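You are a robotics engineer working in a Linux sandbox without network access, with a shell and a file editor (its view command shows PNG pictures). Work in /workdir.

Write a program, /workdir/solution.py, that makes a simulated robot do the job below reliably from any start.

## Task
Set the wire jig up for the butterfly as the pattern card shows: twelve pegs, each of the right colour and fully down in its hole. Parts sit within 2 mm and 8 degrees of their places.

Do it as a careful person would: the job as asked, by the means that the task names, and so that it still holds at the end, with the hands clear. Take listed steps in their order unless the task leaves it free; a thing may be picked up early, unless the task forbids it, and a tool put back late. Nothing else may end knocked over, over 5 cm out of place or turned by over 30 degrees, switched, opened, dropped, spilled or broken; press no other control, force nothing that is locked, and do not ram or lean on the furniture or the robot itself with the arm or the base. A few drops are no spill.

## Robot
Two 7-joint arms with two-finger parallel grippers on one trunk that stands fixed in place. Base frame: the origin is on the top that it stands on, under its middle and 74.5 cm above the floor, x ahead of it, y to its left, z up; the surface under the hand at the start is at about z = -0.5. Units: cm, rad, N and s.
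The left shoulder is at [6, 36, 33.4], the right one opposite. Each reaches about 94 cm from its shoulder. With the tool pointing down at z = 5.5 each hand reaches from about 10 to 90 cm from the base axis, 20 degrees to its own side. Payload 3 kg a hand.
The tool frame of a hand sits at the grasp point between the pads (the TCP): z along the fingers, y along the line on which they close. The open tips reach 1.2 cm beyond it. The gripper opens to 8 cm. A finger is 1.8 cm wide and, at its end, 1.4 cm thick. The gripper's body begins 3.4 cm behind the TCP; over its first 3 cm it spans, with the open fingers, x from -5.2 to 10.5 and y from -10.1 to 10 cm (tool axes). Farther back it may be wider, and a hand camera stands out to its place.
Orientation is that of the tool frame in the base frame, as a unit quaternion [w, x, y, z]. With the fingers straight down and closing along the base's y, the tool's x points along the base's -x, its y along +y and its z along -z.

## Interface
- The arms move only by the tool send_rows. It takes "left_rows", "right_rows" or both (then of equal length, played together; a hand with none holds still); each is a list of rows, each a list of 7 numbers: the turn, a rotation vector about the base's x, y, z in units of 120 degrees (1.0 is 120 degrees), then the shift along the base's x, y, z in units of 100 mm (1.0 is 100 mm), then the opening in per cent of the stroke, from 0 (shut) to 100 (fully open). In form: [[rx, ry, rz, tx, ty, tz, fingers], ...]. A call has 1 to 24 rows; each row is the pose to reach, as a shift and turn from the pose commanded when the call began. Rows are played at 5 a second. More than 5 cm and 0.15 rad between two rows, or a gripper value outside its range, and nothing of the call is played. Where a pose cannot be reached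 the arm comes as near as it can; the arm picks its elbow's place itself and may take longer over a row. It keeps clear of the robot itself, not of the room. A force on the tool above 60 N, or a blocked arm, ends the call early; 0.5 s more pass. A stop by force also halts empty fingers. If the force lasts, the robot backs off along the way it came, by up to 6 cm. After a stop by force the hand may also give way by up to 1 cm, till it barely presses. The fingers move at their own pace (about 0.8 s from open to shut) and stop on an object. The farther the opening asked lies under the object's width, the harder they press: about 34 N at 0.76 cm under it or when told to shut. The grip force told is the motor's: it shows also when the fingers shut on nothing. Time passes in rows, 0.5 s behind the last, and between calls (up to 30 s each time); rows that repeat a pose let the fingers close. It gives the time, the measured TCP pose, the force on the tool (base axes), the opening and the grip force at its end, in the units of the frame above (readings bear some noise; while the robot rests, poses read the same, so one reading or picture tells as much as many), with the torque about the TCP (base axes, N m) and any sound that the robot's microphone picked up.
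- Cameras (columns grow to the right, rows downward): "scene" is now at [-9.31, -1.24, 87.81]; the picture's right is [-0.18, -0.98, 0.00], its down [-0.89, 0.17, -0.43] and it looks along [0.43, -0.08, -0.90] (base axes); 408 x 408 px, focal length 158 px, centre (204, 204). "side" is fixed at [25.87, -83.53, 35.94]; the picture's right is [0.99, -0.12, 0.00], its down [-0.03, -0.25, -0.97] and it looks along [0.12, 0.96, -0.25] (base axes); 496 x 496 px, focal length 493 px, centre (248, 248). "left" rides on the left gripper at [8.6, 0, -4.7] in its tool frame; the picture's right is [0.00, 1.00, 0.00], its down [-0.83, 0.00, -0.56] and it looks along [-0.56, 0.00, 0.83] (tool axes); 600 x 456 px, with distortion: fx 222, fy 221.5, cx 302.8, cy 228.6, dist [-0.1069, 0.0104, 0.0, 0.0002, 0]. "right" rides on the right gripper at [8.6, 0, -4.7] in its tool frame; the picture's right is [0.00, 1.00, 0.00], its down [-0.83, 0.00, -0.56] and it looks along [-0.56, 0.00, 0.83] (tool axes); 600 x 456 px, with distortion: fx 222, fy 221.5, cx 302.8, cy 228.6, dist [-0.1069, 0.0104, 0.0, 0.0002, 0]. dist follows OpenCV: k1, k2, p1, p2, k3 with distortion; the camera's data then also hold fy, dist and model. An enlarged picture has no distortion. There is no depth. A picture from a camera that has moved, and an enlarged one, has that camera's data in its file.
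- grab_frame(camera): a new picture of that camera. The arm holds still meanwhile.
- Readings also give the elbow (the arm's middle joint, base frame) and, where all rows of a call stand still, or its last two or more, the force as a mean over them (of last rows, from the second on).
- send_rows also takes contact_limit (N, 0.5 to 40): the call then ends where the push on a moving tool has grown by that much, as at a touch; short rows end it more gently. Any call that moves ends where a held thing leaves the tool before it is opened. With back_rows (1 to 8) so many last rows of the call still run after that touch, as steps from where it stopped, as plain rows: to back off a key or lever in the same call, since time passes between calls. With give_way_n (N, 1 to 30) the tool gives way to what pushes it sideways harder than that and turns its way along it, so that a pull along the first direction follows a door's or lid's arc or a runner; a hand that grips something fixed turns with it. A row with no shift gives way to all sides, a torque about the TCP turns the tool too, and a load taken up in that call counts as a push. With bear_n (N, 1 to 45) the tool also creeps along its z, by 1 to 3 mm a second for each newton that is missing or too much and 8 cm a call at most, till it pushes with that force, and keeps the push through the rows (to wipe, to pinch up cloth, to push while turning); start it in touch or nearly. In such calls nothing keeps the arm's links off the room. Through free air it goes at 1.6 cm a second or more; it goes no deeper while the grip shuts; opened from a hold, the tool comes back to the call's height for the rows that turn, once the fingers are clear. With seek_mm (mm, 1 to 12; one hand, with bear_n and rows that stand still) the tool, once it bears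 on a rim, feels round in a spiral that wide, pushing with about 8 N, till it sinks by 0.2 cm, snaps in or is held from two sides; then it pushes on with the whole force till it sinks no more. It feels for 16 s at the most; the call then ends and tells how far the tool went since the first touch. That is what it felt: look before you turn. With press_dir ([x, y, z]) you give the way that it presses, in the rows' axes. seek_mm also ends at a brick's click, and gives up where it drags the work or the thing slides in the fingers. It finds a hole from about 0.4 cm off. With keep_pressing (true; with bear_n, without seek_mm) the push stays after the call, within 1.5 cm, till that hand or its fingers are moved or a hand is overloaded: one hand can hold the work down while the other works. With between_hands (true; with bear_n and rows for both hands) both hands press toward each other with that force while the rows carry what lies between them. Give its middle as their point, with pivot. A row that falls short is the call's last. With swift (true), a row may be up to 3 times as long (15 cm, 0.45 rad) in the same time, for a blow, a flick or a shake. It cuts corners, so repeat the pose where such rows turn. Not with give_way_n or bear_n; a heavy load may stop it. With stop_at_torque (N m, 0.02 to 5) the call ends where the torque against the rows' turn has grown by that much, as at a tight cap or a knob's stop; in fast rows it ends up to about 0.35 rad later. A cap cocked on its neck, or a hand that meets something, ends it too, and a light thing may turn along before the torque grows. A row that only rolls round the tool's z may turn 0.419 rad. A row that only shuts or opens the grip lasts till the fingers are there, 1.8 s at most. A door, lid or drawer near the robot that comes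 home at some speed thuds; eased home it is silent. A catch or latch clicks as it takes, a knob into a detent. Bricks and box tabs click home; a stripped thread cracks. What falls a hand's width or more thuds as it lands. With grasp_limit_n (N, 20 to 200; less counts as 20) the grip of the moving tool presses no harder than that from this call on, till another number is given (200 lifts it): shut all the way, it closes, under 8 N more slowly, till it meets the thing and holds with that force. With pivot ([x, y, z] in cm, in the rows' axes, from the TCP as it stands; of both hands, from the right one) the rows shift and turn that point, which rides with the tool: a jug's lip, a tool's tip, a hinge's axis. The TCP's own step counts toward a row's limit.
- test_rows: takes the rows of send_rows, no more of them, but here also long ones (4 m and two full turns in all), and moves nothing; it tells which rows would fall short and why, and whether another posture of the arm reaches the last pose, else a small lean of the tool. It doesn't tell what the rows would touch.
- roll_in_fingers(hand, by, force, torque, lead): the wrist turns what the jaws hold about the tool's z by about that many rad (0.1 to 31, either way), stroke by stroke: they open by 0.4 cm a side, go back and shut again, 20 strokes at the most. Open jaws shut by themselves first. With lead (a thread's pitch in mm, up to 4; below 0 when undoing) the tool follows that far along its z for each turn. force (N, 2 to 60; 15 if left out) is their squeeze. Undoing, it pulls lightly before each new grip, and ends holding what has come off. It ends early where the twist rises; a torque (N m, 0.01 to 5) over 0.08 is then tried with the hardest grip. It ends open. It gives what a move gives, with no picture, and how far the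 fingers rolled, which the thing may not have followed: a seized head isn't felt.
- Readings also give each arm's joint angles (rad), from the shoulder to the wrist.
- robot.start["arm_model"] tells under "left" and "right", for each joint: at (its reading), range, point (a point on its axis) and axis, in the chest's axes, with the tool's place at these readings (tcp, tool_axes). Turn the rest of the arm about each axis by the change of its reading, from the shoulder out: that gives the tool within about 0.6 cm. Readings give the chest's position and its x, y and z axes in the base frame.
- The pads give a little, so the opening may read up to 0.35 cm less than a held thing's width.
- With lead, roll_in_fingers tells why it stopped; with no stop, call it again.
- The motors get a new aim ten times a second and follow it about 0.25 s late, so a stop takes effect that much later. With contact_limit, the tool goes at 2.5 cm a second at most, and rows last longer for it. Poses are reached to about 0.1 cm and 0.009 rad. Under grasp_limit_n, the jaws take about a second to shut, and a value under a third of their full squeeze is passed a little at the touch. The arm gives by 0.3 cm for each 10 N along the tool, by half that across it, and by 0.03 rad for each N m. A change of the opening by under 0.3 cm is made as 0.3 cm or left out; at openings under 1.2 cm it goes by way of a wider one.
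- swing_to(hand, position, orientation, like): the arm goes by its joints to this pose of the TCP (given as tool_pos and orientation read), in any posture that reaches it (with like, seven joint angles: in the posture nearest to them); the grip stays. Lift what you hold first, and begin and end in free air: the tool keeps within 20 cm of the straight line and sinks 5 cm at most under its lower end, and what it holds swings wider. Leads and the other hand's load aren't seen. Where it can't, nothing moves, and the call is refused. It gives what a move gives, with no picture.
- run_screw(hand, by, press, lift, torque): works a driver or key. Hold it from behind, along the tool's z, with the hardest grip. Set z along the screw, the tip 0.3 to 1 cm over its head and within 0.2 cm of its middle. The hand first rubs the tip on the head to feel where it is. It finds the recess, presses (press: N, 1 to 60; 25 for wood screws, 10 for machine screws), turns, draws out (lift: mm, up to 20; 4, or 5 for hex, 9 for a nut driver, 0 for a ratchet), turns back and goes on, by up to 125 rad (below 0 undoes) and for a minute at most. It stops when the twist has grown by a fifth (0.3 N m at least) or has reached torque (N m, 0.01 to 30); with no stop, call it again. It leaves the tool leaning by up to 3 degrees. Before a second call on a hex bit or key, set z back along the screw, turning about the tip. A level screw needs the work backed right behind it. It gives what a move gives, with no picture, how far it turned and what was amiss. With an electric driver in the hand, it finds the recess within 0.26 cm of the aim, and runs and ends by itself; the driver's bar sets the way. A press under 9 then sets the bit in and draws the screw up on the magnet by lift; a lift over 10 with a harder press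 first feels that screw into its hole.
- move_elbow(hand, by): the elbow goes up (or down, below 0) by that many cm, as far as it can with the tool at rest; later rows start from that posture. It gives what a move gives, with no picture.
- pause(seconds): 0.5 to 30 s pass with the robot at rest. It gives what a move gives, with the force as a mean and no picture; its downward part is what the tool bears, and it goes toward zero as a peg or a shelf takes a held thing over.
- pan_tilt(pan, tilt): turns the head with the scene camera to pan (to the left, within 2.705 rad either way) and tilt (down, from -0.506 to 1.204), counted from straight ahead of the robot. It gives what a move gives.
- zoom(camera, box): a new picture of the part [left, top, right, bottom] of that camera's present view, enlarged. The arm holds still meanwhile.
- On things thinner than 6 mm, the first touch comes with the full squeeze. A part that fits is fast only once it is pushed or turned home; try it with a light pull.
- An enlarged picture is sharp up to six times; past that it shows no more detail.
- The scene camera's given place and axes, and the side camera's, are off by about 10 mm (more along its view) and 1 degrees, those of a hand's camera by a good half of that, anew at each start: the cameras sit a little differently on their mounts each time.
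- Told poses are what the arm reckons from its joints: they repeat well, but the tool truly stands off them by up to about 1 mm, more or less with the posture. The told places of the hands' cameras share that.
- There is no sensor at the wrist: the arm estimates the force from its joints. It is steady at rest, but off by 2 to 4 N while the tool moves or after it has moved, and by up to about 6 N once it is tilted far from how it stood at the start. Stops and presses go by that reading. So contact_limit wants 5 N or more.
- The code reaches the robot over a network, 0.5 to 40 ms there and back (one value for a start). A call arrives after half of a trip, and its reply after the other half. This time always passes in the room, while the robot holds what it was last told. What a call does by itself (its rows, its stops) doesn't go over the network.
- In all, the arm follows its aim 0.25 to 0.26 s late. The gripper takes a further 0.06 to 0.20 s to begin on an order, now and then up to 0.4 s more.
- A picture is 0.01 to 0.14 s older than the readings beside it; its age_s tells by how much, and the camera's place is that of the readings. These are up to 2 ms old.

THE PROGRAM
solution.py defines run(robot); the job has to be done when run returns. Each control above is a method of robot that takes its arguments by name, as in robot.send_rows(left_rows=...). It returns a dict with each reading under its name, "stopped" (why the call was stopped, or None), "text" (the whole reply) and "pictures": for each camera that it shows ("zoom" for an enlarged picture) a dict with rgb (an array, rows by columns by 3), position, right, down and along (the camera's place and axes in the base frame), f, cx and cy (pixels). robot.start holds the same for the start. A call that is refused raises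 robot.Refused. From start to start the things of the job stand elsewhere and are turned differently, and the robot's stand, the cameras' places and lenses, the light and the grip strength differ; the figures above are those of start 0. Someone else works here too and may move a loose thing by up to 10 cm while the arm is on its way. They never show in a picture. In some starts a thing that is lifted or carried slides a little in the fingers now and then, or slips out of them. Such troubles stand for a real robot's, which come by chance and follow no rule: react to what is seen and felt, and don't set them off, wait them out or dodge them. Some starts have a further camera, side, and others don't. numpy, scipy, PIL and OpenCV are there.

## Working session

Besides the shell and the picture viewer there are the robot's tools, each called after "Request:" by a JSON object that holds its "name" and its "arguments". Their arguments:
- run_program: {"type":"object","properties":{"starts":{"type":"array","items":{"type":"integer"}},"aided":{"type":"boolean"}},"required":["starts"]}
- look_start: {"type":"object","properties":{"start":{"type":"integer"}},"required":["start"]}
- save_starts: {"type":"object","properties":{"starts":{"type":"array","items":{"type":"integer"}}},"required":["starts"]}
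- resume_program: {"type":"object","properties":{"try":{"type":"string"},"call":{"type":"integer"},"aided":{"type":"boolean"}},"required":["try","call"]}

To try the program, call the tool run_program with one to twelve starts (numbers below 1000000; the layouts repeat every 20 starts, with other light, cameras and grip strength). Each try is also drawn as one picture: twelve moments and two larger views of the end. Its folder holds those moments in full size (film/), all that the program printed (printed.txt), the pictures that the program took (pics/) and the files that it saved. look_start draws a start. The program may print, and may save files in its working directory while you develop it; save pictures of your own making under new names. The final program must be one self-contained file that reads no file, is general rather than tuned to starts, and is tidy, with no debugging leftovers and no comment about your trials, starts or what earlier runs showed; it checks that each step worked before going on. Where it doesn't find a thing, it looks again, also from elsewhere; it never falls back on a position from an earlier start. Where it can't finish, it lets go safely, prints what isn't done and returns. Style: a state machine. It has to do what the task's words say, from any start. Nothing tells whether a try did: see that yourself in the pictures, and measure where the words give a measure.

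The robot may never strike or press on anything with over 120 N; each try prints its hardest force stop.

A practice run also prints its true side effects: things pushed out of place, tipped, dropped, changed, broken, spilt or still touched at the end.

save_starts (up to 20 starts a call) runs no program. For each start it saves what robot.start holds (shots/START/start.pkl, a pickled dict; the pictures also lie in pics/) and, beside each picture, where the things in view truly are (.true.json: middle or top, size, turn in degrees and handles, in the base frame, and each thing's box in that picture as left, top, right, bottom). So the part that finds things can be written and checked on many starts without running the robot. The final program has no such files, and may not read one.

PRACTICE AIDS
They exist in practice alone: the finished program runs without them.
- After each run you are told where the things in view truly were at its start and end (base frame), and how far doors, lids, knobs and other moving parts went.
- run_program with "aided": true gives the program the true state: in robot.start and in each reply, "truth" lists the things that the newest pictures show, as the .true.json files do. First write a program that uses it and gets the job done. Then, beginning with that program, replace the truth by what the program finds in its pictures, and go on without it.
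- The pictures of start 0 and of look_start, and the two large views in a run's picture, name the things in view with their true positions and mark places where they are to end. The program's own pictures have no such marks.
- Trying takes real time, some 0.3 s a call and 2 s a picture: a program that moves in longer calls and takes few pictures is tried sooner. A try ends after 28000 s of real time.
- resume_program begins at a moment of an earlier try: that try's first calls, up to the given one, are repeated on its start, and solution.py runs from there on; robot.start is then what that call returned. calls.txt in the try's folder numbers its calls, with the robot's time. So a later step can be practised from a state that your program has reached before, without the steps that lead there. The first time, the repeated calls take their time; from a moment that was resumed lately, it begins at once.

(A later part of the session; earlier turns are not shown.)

```bash
cd /workdir && cmp solution.py final_a.py && echo same && wc -l solution.py && python -m py_compile solution.py && ls && ls -d */ && grep -n -i -E "open\(|pickle|np\.load|imwrite|\.save\(|truth|debug|trial" solution.py
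```

```text
same
1593 solution.py
__pycache__
dev
final_a.py
pics
runs
shots
solution.py
src
src_018
start0
tools_crop.py
tools_list.py
v
__pycache__/
dev/
pics/
runs/
shots/
src/
src_018/
start0/
v/
```

```bash
cd /workdir && find . -maxdepth 2 -name "*024*" | head -30
```

```text
./runs/024_start10106
./runs/024_start6714
./runs/024_start1205
./runs/024_start7816
./runs/024_start3409
./runs/024_start8910
./runs/024_start5613
./runs/024_start4512
./runs/024_start9019
./runs/024_start2308
```

```bash
cd /workdir && ls runs/024_start10106 runs/024_start10106/film; for d in runs/024_*; do echo "== $d"; cat $d/printed.txt; done; ls runs | tail -16
```

```text
runs/024_start10106:
calls.txt
film
film.png
pics
printed.txt
solution.py

runs/024_start10106/film:
00_0s.png
01_24s.png
02_47s.png
03_71s.png
04_92s.png
05_116s.png
06_140s.png
07_173s.png
08_214s.png
09_265s.png
10_329s.png
11_389s.png
== runs/024_start10106
All pegs are set as the card shows.
== runs/024_start1205
INSERT: the red peg has slipped out of the fingers
INSERT: the jig is not where it was seen
All pegs are set as the card shows.
== runs/024_start2308
GRIP: the fingers did not close on the yellow peg
INSPECT: the hand does not get near the yellow peg
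INSPECT: the hand does not get near the yellow peg
INSPECT: the hand does not get near the yellow peg
INSPECT: the hand does not get near the yellow peg
Not done: yellow peg in I1
== runs/024_start3409
All pegs are set as the card shows.
== runs/024_start4512
All pegs are set as the card shows.
== runs/024_start5613
INSPECT: the blue peg is not where it was seen
All pegs are set as the card shows.
== runs/024_start6714
All pegs are set as the card shows.
== runs/024_start7816
All pegs are set as the card shows.
== runs/024_start8910
All pegs are set as the card shows.
== runs/024_start9019
All pegs are set as the card shows.
023_start0
023_start2
023_start66
023_start9
024_start10106
024_start1205
024_start2308
024_start3409
024_start4512
024_start5613
024_start6714
024_start7816
024_start8910
024_start9019
025_start2308
026_start8
```

```bash
cd /workdir && sed -n 1,520p solution.py
```

```text
"""Sets the wire jig up with coloured pegs as the pattern card shows.

The hand cameras are calibrated on the jig's own holes, the pattern is read from the card, and
the pegs are then set one by one. A peg that lies on its side or stands on its head is passed
to the other hand, which takes it along its axis. The steps are the states of the class Job.

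A peg has a round head and a thin stem. The head's free end is its crown, the other its shoulder.
A node is a hole's column and row, counted from the middle of the grid.
Lengths are in cm, angles in rad, places in the base frame.
"""
import itertools
from collections import Counter, namedtuple
from contextlib import suppress
from copy import copy
from enum import Enum, auto
from functools import cached_property

import cv2
import numpy as np
from scipy import ndimage
from scipy.optimize import least_squares
from scipy.spatial import cKDTree
from scipy.spatial.transform import Rotation

# The make of the parts.
COLUMNS, ROWS = "ABCDEFGHI", "1234567"
PEG_COUNT = 12
PITCH = 2.0
COUNTERSINK = 0.1
JIG_SIZE = (21.0, 17.0, 1.8)
BLOCK_SIZE = (8.4, 13.2, 1.6)
BLOCK_OFFSET = 18.5
BOARD_SIZE = (56.0, 22.0, 0.8)
CARD_PITCH = 3.0
CARD_SPAN = (-16.5, 25.5)
CARD_HEIGHT = 26.6
RADIUS = {"blue": 1.25, "red": 1.0, "green": 0.8, "yellow": 0.6}
HEAD, BEVEL, STEM, STEM_RADIUS = 2.2, 0.1, 1.1, 0.23

# The make of the robot.
SHOULDER = (6.0, 36.0, 33.4)
ELBOW_HEIGHT, FOREARM, WRIST = 66.0, 39.3, 20.7
ELBOW_TURN = 0.45
NEAREST, FARTHEST = 33.0, 80.0
FULL_OPENING, MOST_ROWS = 8.0, 22
FINGER_TIP, FINGER_WIDTH, FINGER_THICKNESS = 1.2, 1.8, 1.4
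CAMERA_PLACE = (8.6, 0.0, -4.7)
CAMERA_AXES = {"right": (0, 1, 0), "down": (-0.83, 0, -0.56), "along": (-0.56, 0, 0.83)}

# How a peg is handled.
LEAST_DEPTH, FULL_DEPTH = 0.9, 1.65
MOST_LEAN = 0.3
YAWS = np.radians(np.arange(-180, 180, 10))
SLIDES = np.arange(-1.5, 1.1, 0.05)

# How often things are tried.
MOST_SETBACKS, MOST_PICKS, MOST_SEARCHES = 30, 50, 3
MOST_TROUBLES, MOST_MISSES = 4, 3

# Free places for the left hand; the right hand's are their mirror images.
PARK, GATE, HUB = (42, 33, 58), (40, 14, 33), (30, -8, 18)
OVERVIEWS = ((30, 0, 32), (34, -4, 30), (40, 6, 32), (30, -16, 32), (24, -6, 30), (42, -12, 33))
CARD_VIEWS = (((40, 0, 34), -0.25), ((38, -12, 34), -0.4), ((44, 8, 34), -0.1),
              ((34, -6, 32), -0.45))
SEARCH_VIEWS = (((26, -4, 24), 0.5), ((26, -16, 26), 0.5), ((30, -30, 28), 0.4), ((38, -30, 28), 0),
                ((36, -16, 26), 0), ((38, -2, 26), 0))
LAYING_PLACE = (14, 0, 0)
MEETING_PLACES, MEETING_YAW = ((31, -3, 18), (30, -3, 20), (29, -3, 23)), -2.0

NODES = np.array([(i, j) for j in range(-3, 4) for i in range(-4, 5)])
WIDE_NODES = np.stack(np.meshgrid(range(-10, 11), range(-10, 11)), -1)
UP, FLAT = np.array([0.0, 0.0, 1.0]), np.array([1.0, 1.0, 0.0])
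CIRCLE = np.array([(np.cos(a), np.sin(a)) for a in np.radians(np.arange(0, 360, 10))])
SHIFTS, LEVEL, ANY_WAY = np.eye(6)[:3], np.eye(6)[[0, 1, 2, 5]], np.eye(6)


class Setback(Exception):
    """A step did not work out."""


# ---------------------------------------------------------------------------- geometry

def length(v):
    return np.linalg.norm(v, axis=-1)


def unit(v):
    return v / np.linalg.norm(v, axis=-1, keepdims=True)


def turn(rotation_vector):
    return Rotation.from_rotvec(rotation_vector).as_matrix()


def wrap(angle):
    return (angle + np.pi) % (2 * np.pi) - np.pi


def heading(v):
    return np.arctan2(v[1], v[0])


def across(v):
    """Two unit vectors at right angles to v and to each other."""
    a = unit(np.cross(v, np.eye(3)[np.argmin(np.abs(v))]))
    return a, np.cross(unit(v), a)


def on_grid(nodes):
    return (np.abs(nodes) <= (4, 3)).all(-1)


def hole_name(node):
    return COLUMNS[node[0] + 4] + ROWS[node[1] + 3]


class Slab:
    """A level box, given by the middle of its top."""

    def __init__(self, top, yaw, size):
        self.top, self.yaw, self.size = np.array(top, float), yaw, size
        self.axes = turn(yaw * UP)

    def local(self, points):
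        return (points - self.top) @ self.axes

    def outside(self, points):
        """How far the points lie outside the outline, seen from above."""
        over = np.abs(self.local(points)[..., :2]) - np.array(self.size[:2]) / 2
        return length(np.maximum(over, 0)) + np.minimum(over.max(-1), 0)

    def distance(self, points):
        return np.maximum(self.outside(points), points[..., 2] - self.top[2])


class Jig(Slab):
    """The jig: its x runs from column A to I, its y from row 1 to 7."""

    def __init__(self, top, yaw):
        super().__init__(top, yaw, JIG_SIZE)
        self.board_z = self.top[2] - JIG_SIZE[2]
        self.table_z = self.board_z - BOARD_SIZE[2]

    def hole(self, nodes, depth=0.0):
        return self.top + PITCH * np.asarray(nodes) @ self.axes[:, :2].T - depth * UP


class Card:
    """The leaning card with its stand: x to the right, y up its face, z out of it."""

    def __init__(self, middle, axes, table_z, pattern):
        self.middle, self.axes, self.pattern = middle, axes, pattern
        self.top_z = table_z + CARD_HEIGHT

    def distance(self, points):
        x, _, z = np.moveaxis((points - self.middle) @ self.axes, -1, 0)
        return np.max([z, CARD_SPAN[0] - x, x - CARD_SPAN[1], points[..., 2] - self.top_z], 0)


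class Peg:
    """A peg: the middle of its head, and its axis, which points toward the stem."""

    def __init__(self, colour, middle, axis=-UP):
        self.colour, self.radius = colour, RADIUS[colour]
        self.middle, self.axis = np.array(middle, float), unit(np.array(axis, float))
        self.crown = self.middle - self.axis * HEAD / 2
        self.shoulder = self.middle + self.axis * HEAD / 2
        self.tip = self.shoulder + self.axis * STEM
        self.tilt = np.arccos(np.clip(-self.axis[2], -1, 1))
        self.upright = self.tilt < MOST_LEAN

    def moved(self, place, axes):
        return Peg(self.colour, place + axes @ self.middle, axes @ self.axis)

    def relative_to(self, place, axes):
        return Peg(self.colour, (self.middle - place) @ axes, self.axis @ axes)

    def reversed(self):
        return Peg(self.colour, self.middle, -self.axis)

    @cached_property
    def rims(self):
        """Points round the circular edges of the head."""
        ring = CIRCLE @ across(self.axis)
        return np.vstack([self.shoulder + self.radius * ring,
                          self.crown + BEVEL * self.axis + self.radius * ring,
                          self.crown + (self.radius - BEVEL) * ring])

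    @cached_property
    def profile(self):
        """Points that fill the shape of a lying peg as seen from above."""
        along = np.arange(0, HEAD + STEM + 0.05, 0.1)[:, None, None]
        radii = np.where(along < HEAD + 0.05, self.radius, STEM_RADIUS)
        aside = np.outer(np.linspace(-1, 1, 11), unit(np.cross(self.axis, UP)))
        return (self.crown + along * self.axis + radii * aside).reshape(-1, 3)

    @cached_property
    def points(self):
        """Points that span the whole peg."""
        return np.vstack([self.rims, self.tip])

    def lowest(self):
        return self.points[:, 2].min()

    def outline(self, eye):
        """Evenly spaced points round the head as it is seen from the eye, and their normals."""
        sight, rays = self.middle - eye, self.rims - eye
        flat = rays @ np.transpose(across(sight)) / (rays @ sight)[:, None]
        corners = cv2.convexHull(flat.astype(np.float32), returnPoints=False).ravel()
        following = np.roll(corners, -1)
        way = np.r_[0, np.cumsum(length(flat[following] - flat[corners]))]
        share, k = np.modf(np.interp((np.arange(60) + 0.5) / 60 * way[-1], way, range(len(way))))
        a, b = rays[corners[k.astype(int)]], rays[following[k.astype(int)]]
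        return eye + a + share[:, None] * (b - a), unit(np.cross(b, a))

    def distance(self, points):
        off = points - self.middle
        along = off @ self.axis
        side = length(off - along[..., None] * self.axis)
        head = np.maximum(side - self.radius, np.abs(along) - HEAD / 2)
        stem = np.maximum(side - STEM_RADIUS, np.abs(along - STEM) - HEAD / 2)
        return np.minimum(head, stem)


# ---------------------------------------------------------------------------- pictures

class View:
    """A picture and its camera. The mount (turn, shift) corrects the camera's told place."""

    def __init__(self, picture, mount, white):
        self.picture, self.white = picture, white
        self.size = np.array(picture["rgb"].shape[1::-1])
        self.lens = np.array([[picture["f"], 0, picture["cx"] - 0.5],
                              [0, picture.get("fy", picture["f"]), picture["cy"] - 0.5],
                              [0, 0, 1]])
        self.distortion = np.array(picture.get("dist", np.zeros(5)), float)
        told = np.column_stack([picture["right"], picture["down"], picture["along"]])
        self.told_axes = Rotation.from_matrix(told).as_matrix()
        self.remount(mount)

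    def remount(self, mount):
        self.axes = self.told_axes @ turn(mount[:3])
        self.place = self.picture["position"] + self.told_axes @ mount[3:]

    def project(self, points):
        local = (np.reshape(points, (-1, 3)) - self.place) @ self.axes
        x, y = (local[:, :2] / np.maximum(local[:, 2:], 0.1)).T
        k1, k2, p1, p2, k3 = self.distortion
        rr = x * x + y * y
        gain = 1 + rr * (k1 + rr * (k2 + rr * k3))
        bent = np.column_stack([x * gain + 2 * p1 * x * y + p2 * (rr + 2 * x * x),
                                y * gain + 2 * p2 * x * y + p1 * (rr + 2 * y * y)])
        pixels = bent * np.diag(self.lens)[:2] + self.lens[:2, 2]
        return np.clip(pixels, -1e4, 1e4).reshape(np.shape(points)[:-1] + (2,))

    def straighten(self, pixels):
        """Pixels as points (x, y, 1) in the camera's axes."""
        if not len(pixels):
            return np.zeros((0, 3))
        flat = cv2.undistortPointsIter(np.array(pixels, float).reshape(-1, 1, 2), self.lens,
                                       self.distortion, None, None, (3, 30, 1e-9))
        return np.column_stack([flat.reshape(-1, 2), np.ones(len(flat))])

    def rays(self, pixels):
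        return unit(self.straighten(pixels) @ self.axes.T)

    def on_level(self, pixels, z):
        rays = self.rays(pixels)
        return self.place + rays * (z - self.place[2]) / np.minimum(rays[:, 2:], -0.01)

    def pixel(self, point):
        """The width of a pixel at this point."""
        return length(point - self.place) / self.lens[0, 0]

    def shows(self, points, border=4):
        pixels = self.project(points)
        return ((pixels > border) & (pixels < self.size - 1 - border)).all(-1)

    def sample(self, image, points):
        """The image's values at a two-dimensional array of points."""
        return cv2.remap(image, self.project(points).astype(np.float32), None, cv2.INTER_LINEAR)

    @cached_property
    def smooth(self):
        return cv2.GaussianBlur(self.picture["rgb"].astype(np.float32), (0, 0), 0.7)

    @cached_property
    def shades(self):
        """The logarithms of the balanced colours."""
        return np.log(self.smooth / self.white + 8).astype(np.float32)

    @cached_property
    def darkness(self):
        """How much darker each pixel is than what surrounds it, from 0 to 1."""
        grey = self.smooth.mean(2)
        return 1 - grey / (cv2.medianBlur(grey.astype(np.uint8), 31) + np.float32(1))

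    @cached_property
    def spots(self):
        """The middles of the small dark marks."""
        weight = np.clip(self.darkness - 0.3, 0, 0.35)
        labels, count = ndimage.label(weight > 0)
        area = np.bincount(labels.ravel())
        small = [k for k in range(1, count + 1) if area[k] < 350]
        return np.reshape(ndimage.center_of_mass(weight, labels, small), (-1, 2))[:, ::-1]

    @cached_property
    def masks(self):
        """For each colour, the pixels that have it, told by the ratios of red, green and blue."""
        red, green, blue = np.moveaxis(self.shades, -1, 0)
        reddish, yellowish = red - green, green - blue
        masks = {"blue": (yellowish < 0.7 * reddish - 0.28) & (blue > red),
                 "red": (reddish > 0.43) & (reddish > 0.5 * yellowish + 0.22) & (red > blue + 0.25),
                 "green": (reddish < 0) & (yellowish > reddish + 0.38) & (yellowish > 0),
                 "yellow": (np.abs(reddish - 0.2) < 0.2) & (yellowish > 0.6 * reddish + 0.47),
                 "wood": length(np.dstack([reddish - 0.23, yellowish - 0.33])) < 0.17}
        return {name: cv2.morphologyEx(mask.astype(np.uint8), cv2.MORPH_OPEN, np.ones((3, 3)))
                for name, mask in masks.items()}

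    def patches(self, colour):
        """The middles of the sizeable patches of this colour."""
        _, _, stats, middles = cv2.connectedComponentsWithStats(self.masks[colour])
        return middles[1:][stats[1:, cv2.CC_STAT_AREA] > (0.02 * self.lens[0, 0]) ** 2]


# ---------------------------------------------------------------------------- jig and card

def warp(points, homography):
    return cv2.perspectiveTransform(np.array(points, float).reshape(-1, 1, 2), homography)[:, 0]


def grow_lattice(points, seed, neighbours):
    """The lattice round the seed, as its nodes and the indices of their points, or None."""
    first, *others = neighbours - seed
    normal = unit(np.array([-first[1], first[0]]))
    second = next((step for step in others if abs(unit(step) @ normal) > 0.75), None)
    if second is None:
        return None
    second = second * np.sign(second @ normal)
    homography = np.vstack([np.column_stack([first, second, seed]), [0, 0, 1]])
    for reach, slack, least in ((1, 0.2, 7), (2, 0.15, 12), (4, 0.12, 20), (9, 0.1, 25),
                                (10, 0.09, 30), (10, 0.08, 30)):
        cells = warp(points, np.linalg.pinv(homography))
        nodes = np.round(cells)
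        fits = (np.abs(nodes).max(1) <= reach) & (length(cells - nodes) < slack)
        if len(np.unique(nodes[fits], axis=0)) < least:
            return None
        homography, _ = cv2.findHomography(nodes[fits], points[fits],
                                           cv2.LMEDS if reach > 1 else 0)
        if homography is None:
            return None
    return nodes[fits].astype(int), np.flatnonzero(fits)


def find_lattices(points):
    """The lattices among the points, the fullest first."""
    if len(points) < 30:
        return []
    tree, uses, lattices = cKDTree(points), Counter(), []
    for k, seed in enumerate(points):
        lattice = uses[k] < 4 and grow_lattice(points, seed, points[tree.query(seed, 7)[1][1:]])
        if lattice:
            uses.update(lattice[1])
            lattices.append(lattice)
    return sorted(lattices, key=lambda lattice: -len(lattice[0]))


def frame_grid(nodes, least):
    """The turn and the middle of the one nine by seven frame that holds most nodes, or None."""
    frames = list(itertools.product((np.eye(2, dtype=int), np.array([[0, -1], [1, 0]])),
                                    itertools.product(range(-6, 7), repeat=2)))
    counts = np.array([on_grid(nodes @ quarter - middle).sum() for quarter, middle in frames])
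    runner_up, best = np.argsort(counts)[-2:]
    return frames[best] if counts[best] >= max(least, counts[runner_up] + 2) else None


def fit_jig(view, nodes, pixels, guess):
    """The jig whose holes at these nodes are seen at these pixels."""
    def misfit(x):
        holes = Jig(x[:3], x[3]).hole(nodes, COUNTERSINK)
        return (view.project(holes) - pixels).ravel()

    x = least_squares(misfit, [*guess.top, guess.yaw], loss="soft_l1", f_scale=0.3).x
    return Jig(x[:3], x[3]), np.median(np.abs(misfit(x)))


def lettering_match(view, jig):
    """How well the jig's margins show the letters and digits that they should."""
    labels = [(letter, PITCH * (i - 4), side * 7.45)
              for i, letter in enumerate(COLUMNS) for side in (-1, 1)]
    labels += [(digit, side * 9.45, PITCH * (j - 3))
               for j, digit in enumerate(ROWS) for side in (-1, 1)]
    steps = np.arange(-17, 18) * 0.05
    patch = np.stack(np.meshgrid(steps, -steps), -1)
    scores = []
    for text, x, y in labels:
        points = jig.hole((patch + (x, y)) / PITCH)
        (width, height), _ = cv2.getTextSize(text, cv2.FONT_HERSHEY_SIMPLEX, 0.8, 2)
        glyph = cv2.putText(np.zeros((27, 27), np.uint8), text,
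                            (14 - width // 2, 12 + height // 2),
                            cv2.FONT_HERSHEY_SIMPLEX, 0.8, 255, 2)
        glyph = cv2.GaussianBlur(glyph.astype(np.float32), (0, 0), 1.5)
        seen = view.sample(view.darkness, points)
        scores.append(cv2.matchTemplate(seen, glyph, cv2.TM_CCOEFF_NORMED).max())
    return np.mean(scores)


Sighting = namedtuple("Sighting", "jig view nodes pixels")


def find_jig(view, level):
    """Finds the whole jig, which lies near this height, and reads which way round it is."""
    pixels = view.spots[view.rays(view.spots)[:, 2] < -0.45]
    points = view.on_level(pixels, level)
    for nodes, indices in find_lattices(points[:, :2]):
        frame = frame_grid(nodes, 32)
        if frame is None:
            continue
        nodes = nodes @ frame[0] - frame[1]
        nodes, indices = nodes[on_grid(nodes)], indices[on_grid(nodes)]
        design = np.column_stack([nodes, np.ones(len(nodes))])
        step, _, middle = np.linalg.lstsq(design, points[indices], rcond=None)[0]
        jig, misfit = fit_jig(view, nodes, pixels[indices], Jig(middle, heading(step)))
        if misfit > 0.6 or abs(jig.top[2] - level) > 5:
            continue
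        other = Jig(jig.top, wrap(jig.yaw + np.pi))
        lead = lettering_match(view, jig) - lettering_match(view, other)
        if lead > 0.06:
            return Sighting(jig, view, nodes, pixels[indices])
        if lead < -0.06:
            return Sighting(other, view, -nodes, pixels[indices])
    return None


def follow_jig(view, jig, hidden):
    """The jig measured anew from the holes in sight, or None if it is not where it was."""
    holes = jig.hole(NODES, COUNTERSINK)
    gaps, indices = cKDTree(view.on_level(view.spots, holes[0, 2])).query(holes)
    in_sight = view.shows(holes, 8) & ~hidden(holes) & (unit(view.place - holes)[:, 2] > 0.5)
    found = in_sight & (gaps < 0.25)
    if found.sum() < max(0.85 * in_sight.sum(), 8):
        return None
    jig, misfit = fit_jig(view, NODES[found], view.spots[indices[found]], jig)
    return jig if misfit < 0.6 else None


def fit_mount(sightings):
    """The camera's mount that makes all these sightings show one jig; the jig; the misfit."""
    def misfit(x):
        jig, gaps = Jig(x[6:9], x[9]), []
        for _, view, nodes, pixels in sightings:
            view.remount(x[:6])
            gaps.append((view.project(jig.hole(nodes, COUNTERSINK)) - pixels).ravel())
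        return gaps

    first = sightings[0].jig
    x = least_squares(lambda x: np.concatenate(misfit(x)), [0] * 6 + [*first.top, first.yaw],
                      loss="soft_l1", f_scale=0.3, x_scale="jac").x
    return x[:6], Jig(x[6:9], x[9]), max(np.median(np.abs(gaps)) for gaps in misfit(x))


def jig_white(view, jig):
    """The colour of the jig's bare top in this picture, scaled to a mean of one."""
    between = jig.hole(NODES[None] * 0.75 + 0.37)
    colour = np.median(view.sample(view.smooth, between)[0], 0)
    return colour / colour.mean()


def read_marks(view, middle, axes):
    """What is printed at the nodes of a lattice on the card: a colour, or None for a dot."""
    nodes = WIDE_NODES.reshape(-1, 2)
    patch = np.array(list(itertools.product(np.linspace(-0.3, 0.3, 13), repeat=2)))
    points = middle + CARD_PITCH * (nodes[:, None] + patch) @ axes[:, :2].T
    darkness = view.sample(view.darkness, points)
    core = darkness[:, length(patch) < 0.08].max(1)
    rim = darkness[:, length(patch) > 0.22].max(1)
    marks = {tuple(node): None for node in nodes[(core > 0.3) & (rim < 0.6 * core)].tolist()}
    for colour in RADIUS:
        share = view.sample(view.masks[colour], points)[:, length(patch) < 0.16].mean(1)
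        marks.update({tuple(node): colour for node in nodes[share > 0.6].tolist()})
    return marks


def find_card(view, table_z):
    """Finds the card's whole grid and reads the pattern from it."""
    points = view.straighten(view.spots)[:, :2]
    for nodes, indices in find_lattices(points):
        sheet = np.column_stack([nodes * (CARD_PITCH, -CARD_PITCH), np.zeros(len(nodes))])
        _, rotation, shift = cv2.solvePnP(sheet, points[indices], np.eye(3), None)
        axes, middle = view.axes @ turn(rotation.ravel()), view.place + view.axes @ shift.ravel()
        marks = read_marks(view, middle, axes) if axes[2, 2] < 0.9 else {}
        frame = frame_grid(np.reshape(list(marks), (-1, 2)), len(NODES) - 3)
        if frame is None:
            continue
        quarter, offset = frame
        upward = 1 if (axes[:, :2] @ quarter)[2, 1] > 0 else -1
        quarter, offset = upward * quarter, upward * np.array(offset)
        axes[:, :2] = axes[:, :2] @ quarter
        pattern = {tuple((node @ quarter - offset).tolist()): colour
                   for node, colour in marks.items() if colour}
        pattern = {node: colour for node, colour in pattern.items() if on_grid(node)}
        if len(pattern) == PEG_COUNT:
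            return Card(middle + CARD_PITCH * axes[:, :2] @ offset, axes, table_z, pattern)
    return None


# ---------------------------------------------------------------------------- pegs and board

def edge_gaps(view, peg, coarse):
    """Points round the peg's outline, their normals, and how far out the picture has the edge.

    The coarse edge is where the peg's colour ends, the fine one where colours change most.
    """
    points, normals = peg.outline(view.place)
    steps = np.linspace(-1, 1, 31) * (0.7 if coarse else 0.15 + 1.5 * view.pixel(peg.middle))
    samples = points[:, None] + steps[:, None] * normals[:, None]
    if coarse:
        evidence = np.cumsum(view.sample(view.masks[peg.colour], samples) - 0.4, axis=1)
    else:
        evidence = length(ndimage.gaussian_filter(view.sample(view.shades, samples), (0.7, 1.2, 0),
```

```bash
cd /workdir && sed -n 520,1050p solution.py
```

```text
        evidence = length(ndimage.gaussian_filter(view.sample(view.shades, samples), (0.7, 1.2, 0),
                                                  order=(0, 1, 0), mode="nearest"))
    best = evidence.argmax(1)
    found = (best > 0) & (best < len(steps) - 1) & (evidence.max(1) > 0.02)
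    return points[found], normals[found], steps[best[found]]


def fit_peg(views, peg, freedoms, coarse_rounds=4):
    """Fits the peg to its edges. Freedoms are the shifts and turns that it may take, to scale."""
    for coarse in [True] * coarse_rounds + [False] * 3:
        system = []
        for view in views:
            points, normals, gaps = edge_gaps(view, peg, coarse)
            effects = np.hstack([normals, np.cross(points - peg.middle, normals)]) @ freedoms.T
            tolerance = (0.1 if coarse else 0.01) + view.pixel(peg.middle) / 2
            system.append(np.column_stack([effects, gaps]) / tolerance)
        effects, gaps = np.vstack(system)[:, :-1], np.vstack(system)[:, -1]
        weights = np.ones(len(gaps))
        for _ in range(6):
            x = np.linalg.solve(effects.T * weights @ effects + np.eye(len(freedoms)),
                                effects.T * weights @ gaps)
            weights = 1 / (1 + (effects @ x - gaps) ** 2)
        shift, rotation = np.split(x @ freedoms, 2)
        peg = Peg(peg.colour, peg.middle + shift, turn(rotation) @ peg.axis)
    return peg


def agreement(view, peg, coarse=False):
    """The share of the peg's outline that the picture bears out; none without its colour."""
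    points, _ = peg.outline(view.place)
    inner = peg.middle + (points - peg.middle)[:, None] * np.array([[0.3], [0.6], [0.8]])
    if view.sample(view.masks[peg.colour], inner).mean() < 0.35:
        return 0.0
    gaps = edge_gaps(view, peg, coarse)[2]
    tolerance = (0.25 if coarse else 0.04) + 0.7 * view.pixel(peg.middle)
    return np.sum(np.abs(gaps) < tolerance) / len(points)


def end_support(view, peg):
    """How strong the edges are, from 0 to 1, along the upper and lower end of the outline."""
    points, normals = peg.outline(view.place)
    shades = view.sample(view.shades, points + np.reshape([-0.06, 0.06], (2, 1, 1)) * normals)
    return np.average(np.minimum(length(shades[0] - shades[1]) / 0.6, 1),
                      weights=normals[:, 2] ** 2)


def stem_evidence(view, peg):
    """Above zero if the stem shows where it would be, below if it does not, zero if it is hidden.

    From its own end it shows as a mark on the head's plain face, from the side as a rod.
    """
    sight = unit(view.place - peg.tip)
    if sight @ peg.axis > 0.45:
        radii = np.linspace(0, peg.radius - 0.22 - 2 * view.pixel(peg.tip), 6)[1:, None, None]
        face = view.sample(view.shades, peg.shoulder + radii * (CIRCLE @ across(peg.axis)))
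        return min(np.percentile(length(face - np.median(face, (0, 1))), 90) - 0.35, 0.3)
    spine = peg.shoulder + np.outer(np.linspace(0.15, 0.9, 9), peg.axis)
    sideways = np.outer(np.linspace(-0.42, 0.42, 15), unit(np.cross(peg.axis, sight)))
    shades = view.sample(view.shades, spine[:, None] + sideways)
    contrast = length(shades[:, 4:-4, None] - shades[:, None, [0, -1]]).min(2).mean(1)
    sight_lines = spine[:, None] + np.outer(np.arange(0.8, 4, 0.2), sight)
    clear = (peg.distance(sight_lines).min(1) > 0) & view.shows(spine)
    return min(np.percentile(contrast[clear], 30) - 0.3, 0.3) if clear.sum() >= 4 else 0.0


def stands(views, wanted, slack):
    """Whether the views show a peg where this one is wanted."""
    peg = fit_peg(views, wanted, SHIFTS[:len(views) + 1], 0)
    return (np.median([agreement(view, peg) for view in views]) > 0.45
            and length(peg.middle - wanted.middle) < slack)


def measure_peg(views, guess):
    """Fits a peg in whatever way it lies, and sees at which end its stem is."""
    def merit(fit):
        return np.mean([agreement(view, fit) for view in views])

    colour = guess.colour
    free = max((fit_peg(views, Peg(colour, guess.middle, axis), ANY_WAY, 7)
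                for axis in (guess.axis, (1, 0, 0), (1, 1, 0), (0, 1, 0), (-1, 1, 0))), key=merit)
    bonuses = {free: 0, fit_peg(views, Peg(colour, guess.middle), SHIFTS): 0.08}
    if abs(free.axis[2]) < 0.4:
        bonuses[fit_peg(views, Peg(colour, free.middle, free.axis * FLAT), LEVEL, 0)] = 0.08
    peg = max(bonuses, key=lambda fit: merit(fit) + bonuses[fit])
    peg = max(peg, peg.reversed(), key=lambda way: sum(stem_evidence(view, way) for view in views)
              - 0.01 * way.axis[2])
    return fit_peg(views, peg, SHIFTS, 0)


def crossings(views, colour):
    """Where the lines of sight to patches of this colour from two places meet, with both lines."""
    lines = [(view.place, ray) for view in views for ray in view.rays(view.patches(colour))]
    for (a, ray_a), (b, ray_b) in itertools.combinations(lines, 2):
        if length(a - b) > 5 and ray_a @ ray_b < 0.99:
            s, t = np.linalg.lstsq(np.column_stack([ray_a, -ray_b]), b - a, rcond=None)[0]
            if min(s, t) > 12 and length(a + s * ray_a - b - t * ray_b) < 0.5:
                yield (a + s * ray_a + b + t * ray_b) / 2, [(a, ray_a), (b, ray_b)]


def find_pegs(views, possible):
    """All pegs that the views show at places that are possible."""
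    pegs = []
    for colour in RADIUS:
        def votes(crossing):
            return sum(int(view.sample(view.masks[colour], crossing[0][None, None])[0, 0])
                       for view in views)

        found = []
        candidates = [crossing for crossing in crossings(views, colour) if possible(crossing[0])]
        for point, lines in sorted(candidates, key=votes, reverse=True):
            if any(length(np.cross(peg.middle - eye, ray)) < peg.radius
                   for peg in found for eye, ray in lines):
                continue
            peg = measure_peg([view for view in views if view.shows(point, 0)], Peg(colour, point))
            if (sum(agreement(view, peg, coarse=True) > 0.6 for view in views) >= 2
                    and all(other.distance(peg.middle) > 0 for other in found)):
                found.append(peg)
        pegs += found
    return pegs


def level_grid(half_x, half_y, cell):
    """A level grid of points round the origin."""
    xs, ys = (np.arange(-half, half + cell / 2, cell) for half in (half_x, half_y))
    return np.stack(np.meshgrid(xs, ys, 0), -1)[:, :, 0]


def find_board(views, jig):
    """The board under the jig and the two wooden blocks on it, found by the blocks' tops."""
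    cell, reach = 0.25, 42.5
    origin = np.array([*jig.top[:2], jig.board_z + BLOCK_SIZE[2]])
    ground = origin + level_grid(reach, reach, cell)
    wood = np.mean([view.sample(view.masks["wood"] * view.smooth[..., 0], ground)
                    for view in views], 0)
    outside = Slab([BLOCK_OFFSET, 0, 0], 0, BLOCK_SIZE).outside(np.abs(level_grid(24, 8, cell)))
    template = np.select([outside < 0, outside < 1.25], [0.5, -1]).astype(np.float32)
    strip, (rows, columns) = level_grid(37.5, 20, cell), template.shape
    matches = []
    for yaw in np.radians(np.arange(0, 180, 0.5)):
        points = strip @ turn(yaw * UP).T
        cells = ((points[..., :2] + reach) / cell).astype(np.float32)
        seen = cv2.remap(wood, cells, None, cv2.INTER_LINEAR)
        _, score, _, (column, row) = cv2.minMaxLoc(cv2.matchTemplate(seen, template, cv2.TM_CCORR))
        matches.append((score, yaw, origin + points[row + rows // 2, column + columns // 2]))
    _, yaw, middle = max(matches, key=lambda match: match[0])
    board = Slab(middle - BLOCK_SIZE[2] * UP, yaw, BOARD_SIZE)
    return [board] + [Slab(middle + side * BLOCK_OFFSET * board.axes[:, 0], yaw, BLOCK_SIZE)
                      for side in (-1, 1)]


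# ---------------------------------------------------------------------------- arms

class Pose:
    """A pose of the tool: pointing down, pitched about its closing line (camera up), then yawed."""

    def __init__(self, place, yaw=0.0, pitch=0.0):
        self.place, self.yaw, self.pitch = np.array(place, float), yaw, pitch
        self.axes = turn(yaw * UP) @ turn([0, pitch, 0]) * (-1, 1, -1)

    def shifted(self, shift):
        return Pose(self.place + shift, self.yaw, self.pitch)

    def raised(self, height):
        return self.shifted(height * UP)

    def not_below(self, z):
        return self.raised(max(z - self.place[2], 0))

    def backed(self, distance):
        return self.shifted(-distance * self.axes[:, 2])

    def carries(self, points):
        return self.place + points @ self.axes.T


def hand_points(opening):
    """Points on the fingers, the body, the camera's bar and the wrist, in the tool's frame."""
    points = []
    for z in np.linspace(FINGER_TIP, -3.4, 11):
        thickness = np.interp(-z, (0.6, 2.1, 3.4), (FINGER_THICKNESS, 2.6, 5.0))
        points += [(x, side * (opening / 2 + y), z) for side in (-1, 1)
                   for x in np.linspace(-0.5, 0.5, 4) * FINGER_WIDTH
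                   for y in np.linspace(0, thickness, 4)]
    points += itertools.product(np.linspace(-2.2, 2.2, 6), np.linspace(-10.3, 10.3, 21), [-3.4])
    points += itertools.product(np.linspace(-5.4, 10.7, 17), np.linspace(-2, 2, 5), (-4.4, -8.4))
    points += itertools.product((-4.5, 4.5), (-10.3, 0, 10.3), (-9, -14))
    return np.array(points)


class Arm:
    """One arm with its gripper and camera. Both arms share the newest readings."""

    def __init__(self, robot, name, readings):
        self.robot, self.name, self.readings = robot, name, readings
        self.side = 1 if name == "left" else -1
        self.shoulder = self.own(SHOULDER)
        self.mount, self.calibrated = np.zeros(6), False
        self.white = self.zoom_white = np.ones(3)
        self.opening, self.slack = FULL_OPENING, np.zeros(3)
        self.held = None
        self.parked = self.rested = False

    def own(self, place):
        """A place given for the left arm, on this arm's side."""
        return np.array(place, float) * (1, self.side, 1)

    def reading(self, what):
        return np.array(self.readings[f"{self.name}_{what}"], float)

    def call(self, control, **arguments):
        try:
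            reply = getattr(self.robot, control)(**arguments)
        except self.robot.Refused as refusal:
            raise Setback(str(refusal)) from refusal
        self.readings.update(reply)
        self.rested = control == "pause" or self.rested and control not in ("send_rows", "swing_to")
        return reply

    @property
    def frame(self):
        """The tool's measured place and axes."""
        return (self.reading("tool_pos"),
                Rotation.from_quat(np.roll(self.reading("orientation"), -1)).as_matrix())

    @property
    def pose(self):
        place, axes = self.frame
        return Pose(place, heading(axes[:, 1]) - np.pi / 2, np.arctan2(axes[2, 0], -axes[2, 2]))

    @property
    def empty(self):
        """Whether the fingers are too close together for any peg."""
        return self.reading("width") < 0.8

    def points(self):
        """Points on the hand and on what it holds, in the tool's frame."""
        load = [self.held.points] if self.held else []
        return np.vstack([hand_points(max(self.opening, self.reading("width"))), *load])

    def easy_yaw(self, place):
        """The yaw at which the last joint is in the middle of its range."""
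        return heading(place - self.shoulder) - self.side * np.pi / 4

    def twist(self, pose):
        return wrap(pose.yaw - self.easy_yaw(pose.place))

    def carried_to(self, place, pose):
        """The tool pointing down at this place, with the pose's yaw as far as the wrist allows."""
        twist = self.twist(pose) + self.easy_yaw(pose.place) - self.easy_yaw(place)
        return Pose(place, self.easy_yaw(place) + np.clip(twist, -2.7, 2.7))

    def span(self, place):
        return length((place - self.shoulder)[..., :2])

    def reaches(self, place):
        return NEAREST < self.span(place) < FARTHEST

    def roomy(self, pose):
        """The pose, moved outward as far as needed to keep the elbow from behind the shoulder."""
        wrist = pose.backed(WRIST).place
        needed = 6 + np.sqrt(max(FOREARM ** 2 - (ELBOW_HEIGHT - wrist[2]) ** 2, 0))
        outward = unit((wrist - self.shoulder) * FLAT)
        return pose.shifted(outward * max(max(needed, NEAREST) - self.span(wrist), 0))

    def steps(self, poses, stride=4.5, angle=0.13):
        """The way from where the tool is through these poses, in steps that fit a row."""
        wound = self.side * (self.reading("joint angles")[6] + np.pi / 4)
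        twists = [wound + wrap(self.twist(self.pose) - wound), *map(self.twist, poses)]
        corners = np.array([[*pose.place, self.easy_yaw(pose.place) + twist, pose.pitch]
                            for pose, twist in zip((self.pose, *poses), twists)])
        steps = []
        for a, b in zip(corners, corners[1:]):
            count = int(max(length((b - a)[:3]) / stride, length((b - a)[3:]) / angle)) + 1
            steps += [Pose(x[:3], *x[3:]) for x in np.linspace(a, b, count + 1)[1:]]
        return steps

    def rows(self, poses):
        place, axes = self.frame
        rows, last = [], np.zeros(3)
        for pose in poses:
            rotation = Rotation.from_matrix(pose.axes @ axes.T).as_rotvec()
            if length(rotation - last) > np.pi:
                rotation -= 2 * np.pi * unit(rotation)
            rows.append([*rotation / np.radians(120), *(pose.place - place - self.slack) / 10,
                         100 * self.opening / FULL_OPENING])
            last = rotation
        return {f"{self.name}_rows": np.array(rows).tolist()}

    def play(self, poses, **options):
        """Sends the poses as rows, and gives the reason if they were stopped.

        Rows count from the commanded place; the slack is how far that lies from the measured one.
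        """
        stopped = self.call("send_rows", **self.rows(poses), **options)["stopped"]
        gap = poses[-1].place - self.pose.place
        self.slack = np.zeros(3)
        if not stopped and length(gap) < 0.3:
            self.slack = 0.6 * gap
        elif not stopped and "contact_limit" in options:
            self.slack = gap
        if self.held and self.empty:
            raise Setback(f"the {self.held.colour} peg has slipped out of the fingers")
        return stopped

    def can_go(self, *poses):
        rows = self.rows(self.steps(poses, stride=25, angle=1.0))
        with suppress(Setback):
            return "every row is in reach" in self.call("test_rows", **rows)["text"]
        return False

    def is_at(self, pose):
        place, axes = self.frame
        return length(place - pose.place) < 0.8 and length(axes - pose.axes).max() < 0.06

    def go(self, *poses):
        """Goes through the poses; it is a setback if the tool does not get there."""
        steps = self.steps(poses, 2.0 if self.held else 4.5)
        for first in range(0, len(steps), MOST_ROWS):
            part = steps[first:first + MOST_ROWS]
            stopped = self.play(part)
            if stopped or not self.is_at(part[-1]):
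                raise Setback(stopped or f"the {self.name} hand did not get to its place")

    def feel(self, pose, stride=0.5, force=8):
        """Goes gently toward the pose, and tells whether something stopped the tool."""
        stride = max(stride, length(pose.place - self.pose.place) / MOST_ROWS)
        return bool(self.play(self.steps([pose], stride), contact_limit=force))

    def stay(self, **options):
        rows = [[0, 0, 0, 0, 0, 0, float(100 * self.opening / FULL_OPENING)]]
        self.call("send_rows", **{f"{self.name}_rows": rows}, **options)

    def set_opening(self, opening):
        self.opening = opening
        self.stay()

    def shut_on(self, peg, width):
        """Shuts the fingers on the peg, and notes how it sits between them."""
        self.set_opening(0)
        if not min(2 * peg.radius, width) - 0.4 < self.reading("width") < width + 0.2:
            raise Setback(f"the fingers did not close on the {peg.colour} peg")
        self.held = peg.relative_to(*self.frame)
        if abs(self.held.axis[1]) < 0.5:
            self.held = Peg(peg.colour, self.held.middle * (1, 0, 1), self.held.axis * (1, 0, 1))

    def release(self):
        self.held = None
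        self.set_opening(min(self.reading("width") + 0.9, FULL_OPENING))

    def swing(self, pose):
        """Goes by the joints, to the posture with the elbow up and turned a little inward."""
        like = [-self.side * heading(pose.place - self.shoulder) - ELBOW_TURN, 0, ELBOW_TURN, 2.3,
                0, 0.9, self.side * self.twist(pose) - np.pi / 4]
        orientation = np.roll(Rotation.from_matrix(pose.axes).as_quat(), 1)
        reply = self.call("swing_to", hand=self.name, position=pose.place.tolist(),
                          orientation=orientation.tolist(), like=np.array(like).tolist())
        self.slack = np.zeros(3)
        if reply["stopped"]:
            raise Setback(reply["stopped"])

    @property
    def wound_up(self):
        """Whether the posture has drifted so far that the elbow could swing out to the side."""
        return not -0.55 < self.reading("joint angles")[2] - ELBOW_TURN < 0.5

    def look(self, at=None, radius=2.8):
        """A picture from the hand's camera at rest, enlarged to a sphere if one is given."""
        if not self.rested:
            self.call("pause", seconds=0.5)
        if at is None:
            picture = self.call("grab_frame", camera=self.name)["pictures"][self.name]
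            return View(picture, self.mount, self.white)
        view = self.camera()
        rim = view.project(at + radius * CIRCLE @ across(at - view.place))
        half = np.clip(np.ptp(rim, axis=0) / view.size, 1 / 6, 1).max() * view.size / 2
        middle = np.clip((rim.min(0) + rim.max(0)) / 2, half, view.size - half)
        box = np.round([*middle - half, *middle + half]).astype(int).tolist()
        picture = self.call("zoom", camera=self.name, box=box)["pictures"]["zoom"]
        return View(picture, self.mount, self.zoom_white)

    def camera(self):
        """The hand's camera where it is now, to work out what it would show."""
        place, axes = self.frame
        picture = dict(self.robot.start["pictures"][self.name])
        picture.update({name: axes @ axis for name, axis in CAMERA_AXES.items()},
                       position=place + axes @ CAMERA_PLACE)
        return View(picture, self.mount, self.white)


# ---------------------------------------------------------------------------- planning

Grasp = namedtuple("Grasp", "pose width opening cost")


class Scene:
    """What is known to stand on the table."""

    def __init__(self):
        self.jig = self.card = None
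        self.slabs, self.loose, self.filled = [], [], set()

    def seated(self, node, colour=None):
        """A peg that is fully down in this hole."""
        return Peg(colour or self.card.pattern[node], self.jig.hole(node) + HEAD / 2 * UP)

    def pegs(self):
        return self.loose + [self.seated(node) for node in self.filled]

    def open_holes(self, colour=None):
        return [node for node, wanted in self.card.pattern.items()
                if node not in self.filled and colour in (None, wanted)]

    def could_hold_peg(self, point):
        """Whether the head of a peg that rests on something could be at this point."""
        support = max((slab.top[2] for slab in (self.jig, *self.slabs) if slab.outside(point) < 2),
                      default=self.jig.table_z)
        return (self.jig.table_z < point[2] < support + 2.9 and self.card.distance(point) > 0.2
                and length(point - self.jig.top) < 55)

    def ceiling(self):
        """The height above which only the card stands."""
        return max([self.jig.top[2] + HEAD] + [peg.points[:, 2].max() for peg in self.loose]) + 0.7

    def room(self, points, floor=-np.inf):
        """How far the points keep from the card, the pegs and whatever rises above the floor."""
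        things = self.pegs() + [slab for slab in (self.jig, *self.slabs) if slab.top[2] > floor]
        return min(self.card.distance(points).min() - 0.4,
                   min((thing.distance(points).min() for thing in things), default=np.inf))

    def free_pushes(self, peg):
        """The first and last poses of the pushes that gain the peg some room, the best first.

        Other pegs that lie in the way are pushed along, and so stay close to it.
        """
        def freedom(points, scenes):
            return (sum(min(scene.room(points, floor), 2.5) for scene in scenes)
                    + 0.8 * min(self.card.distance(points).min(), 10))

        firm = copy(self)
        firm.loose = [other for other in self.loose if other.upright]
        hand, floor, gains = hand_points(0), peg.lowest() + 0.4, {}
        present = freedom(peg.points, [firm, self])
        for start, ahead in pushes(peg):
            scenes = [firm, self] if self.room(start.carries(hand), floor) > 0.25 else []
            off_centre = abs(np.cross(ahead, start.place - peg.middle)[2])
            for distance in range(1, 17):
                end, points = start.shifted(distance * ahead), peg.points + distance * ahead
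                scenes = [scene for scene in scenes if scene.room(points, floor) > -0.2]
                if not scenes or firm.room(end.carries(hand), floor) < 0.25:
                    break
                gains[start, end] = (freedom(points, scenes) - present
                                     - 0.1 * distance - 0.5 * off_centre)
        return sorted((way for way in gains if gains[way] > 0.3), key=gains.get, reverse=True)

    def free_spots(self):
        """Places on the bare table where a peg can lie with room all round, the handiest first."""
        spots = np.array([(x, y, self.jig.table_z)
                          for x in range(8, 42, 3) for y in range(-42, 24, 3)])
        free = np.min([thing.distance(spots) for thing in (self.card, *self.pegs())], 0) > 7
        free &= np.min([slab.outside(spots) for slab in (self.jig, *self.slabs)], 0) > 3.5
        free &= length(np.abs(spots[:, :2]) - SHOULDER[:2]) > 23
        return sorted(spots[free], key=lambda spot: length(spot - LAYING_PLACE))


def grasps(peg):
    """The ways to take a peg from above, each with what it costs in firmness or in extra work."""
    def add(tips, yaw, width, cost, pitch=0.0):
        pose = Pose(tips, yaw, pitch).raised(FINGER_TIP + 0.6 * abs(pitch))
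        ways.extend(Grasp(pose, width, round(width + play, 1), cost + 0.2 * (1 - play))
                    for play in (1, 0.5))

    ways = []
    if abs(peg.axis[2]) > np.cos(MOST_LEAN):
        top = peg.crown if peg.upright else peg.shoulder
        depths = (FULL_DEPTH, 1.2, LEAST_DEPTH) if peg.upright else (LEAST_DEPTH,)
        for depth, yaw in itertools.product(depths, YAWS):
            add(top - depth * UP, yaw, 2 * peg.radius, 0.3 * (FULL_DEPTH - depth) + 0.1 * abs(yaw))
        return ways
    sink, along = min(0.8, peg.radius - 0.15) * UP, heading(-peg.axis)
    add(peg.shoulder - sink, along, 2 * peg.radius, 0 if abs(peg.axis[2]) < 0.25 else 0.6)
    for skew, shift in itertools.product(YAWS, (0, -0.35, 0.35, -0.65, 0.65)):
        axes = turn((along + skew) * UP)
        x, y, _ = ((peg.profile - peg.middle) @ axes).T
        between = y[np.abs(x - shift) < FINGER_WIDTH / 2]
        tips = peg.middle - sink + axes @ (shift, (between.min() + between.max()) / 2, 0)
        cost = 0.45 + 0.4 * abs(shift) + 0.3 * abs(np.sin(skew)) + 0.5 * abs(np.sin(2 * skew))
        add(tips + 0.25 * UP, along + skew, np.ptp(between), cost + 0.5)
        for pitch in (0, -0.2, 0.5):
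            add(tips, along + skew, np.ptp(between), cost + abs(pitch), pitch)
    return ways


def pushes(peg):
    """The ways to push a peg along with the shut fingers: the first pose and the direction."""
    for yaw, quarter, aside in itertools.product(YAWS, range(4), (0, -0.6, 0.6)):
        ahead, left, _ = turn(yaw * UP).T
        behind = ((peg.middle - peg.points) @ ahead).max() + 0.3
        behind += FINGER_THICKNESS if quarter % 2 else FINGER_WIDTH / 2
        tips = peg.middle * FLAT - behind * ahead + aside * left + (peg.lowest() + 0.3) * UP
        yield Pose(tips, yaw + quarter * np.pi / 2).raised(FINGER_TIP), ahead


def lean(held):
    """The angle from the fingers' direction to the stem of a held peg, toward the camera."""
    return np.arctan2(held.axis[0], held.axis[2])


def seat_pose(held, hole, yaw):
    """The pose that has the held peg upright and fully down in the hole."""
    pose = Pose(hole, yaw, -lean(held))
    return pose.shifted(-pose.axes @ held.shoulder)


def laying_pose(held, spot, direction):
    """The pose that lays the held peg's shoulder on the spot, its stem in this direction."""
    pitch = 0 if abs(held.axis[1]) > 0.5 else np.clip(-lean(held) % np.pi - np.pi / 2, -0.2, 0.5)
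    pose = Pose(spot, direction - heading(Pose(spot, 0, pitch).axes @ held.axis), pitch)
    points = pose.carries(np.vstack([hand_points(0), held.points]))
    return pose.raised(spot[2] - points[:, 2].min()).shifted(-pose.axes @ held.shoulder * FLAT)


def offer_pose(held, meeting, distance):
    """The pose that holds the peg's crown this far before the level fingers of the other hand.

    It is None if too little of the crown stands out from the fingers that hold it.
    """
    apart = FINGER_TIP + FINGER_WIDTH / 2 + 0.3
    x, _, z = held.crown + 0.5 * held.axis
    pose = Pose(meeting.backed(-distance).place, meeting.yaw + np.pi)
    if abs(lean(held) - np.pi / 2) < MOST_LEAN and x < -1.3:
        return pose.shifted(-pose.axes @ (-apart, 0, z))
```

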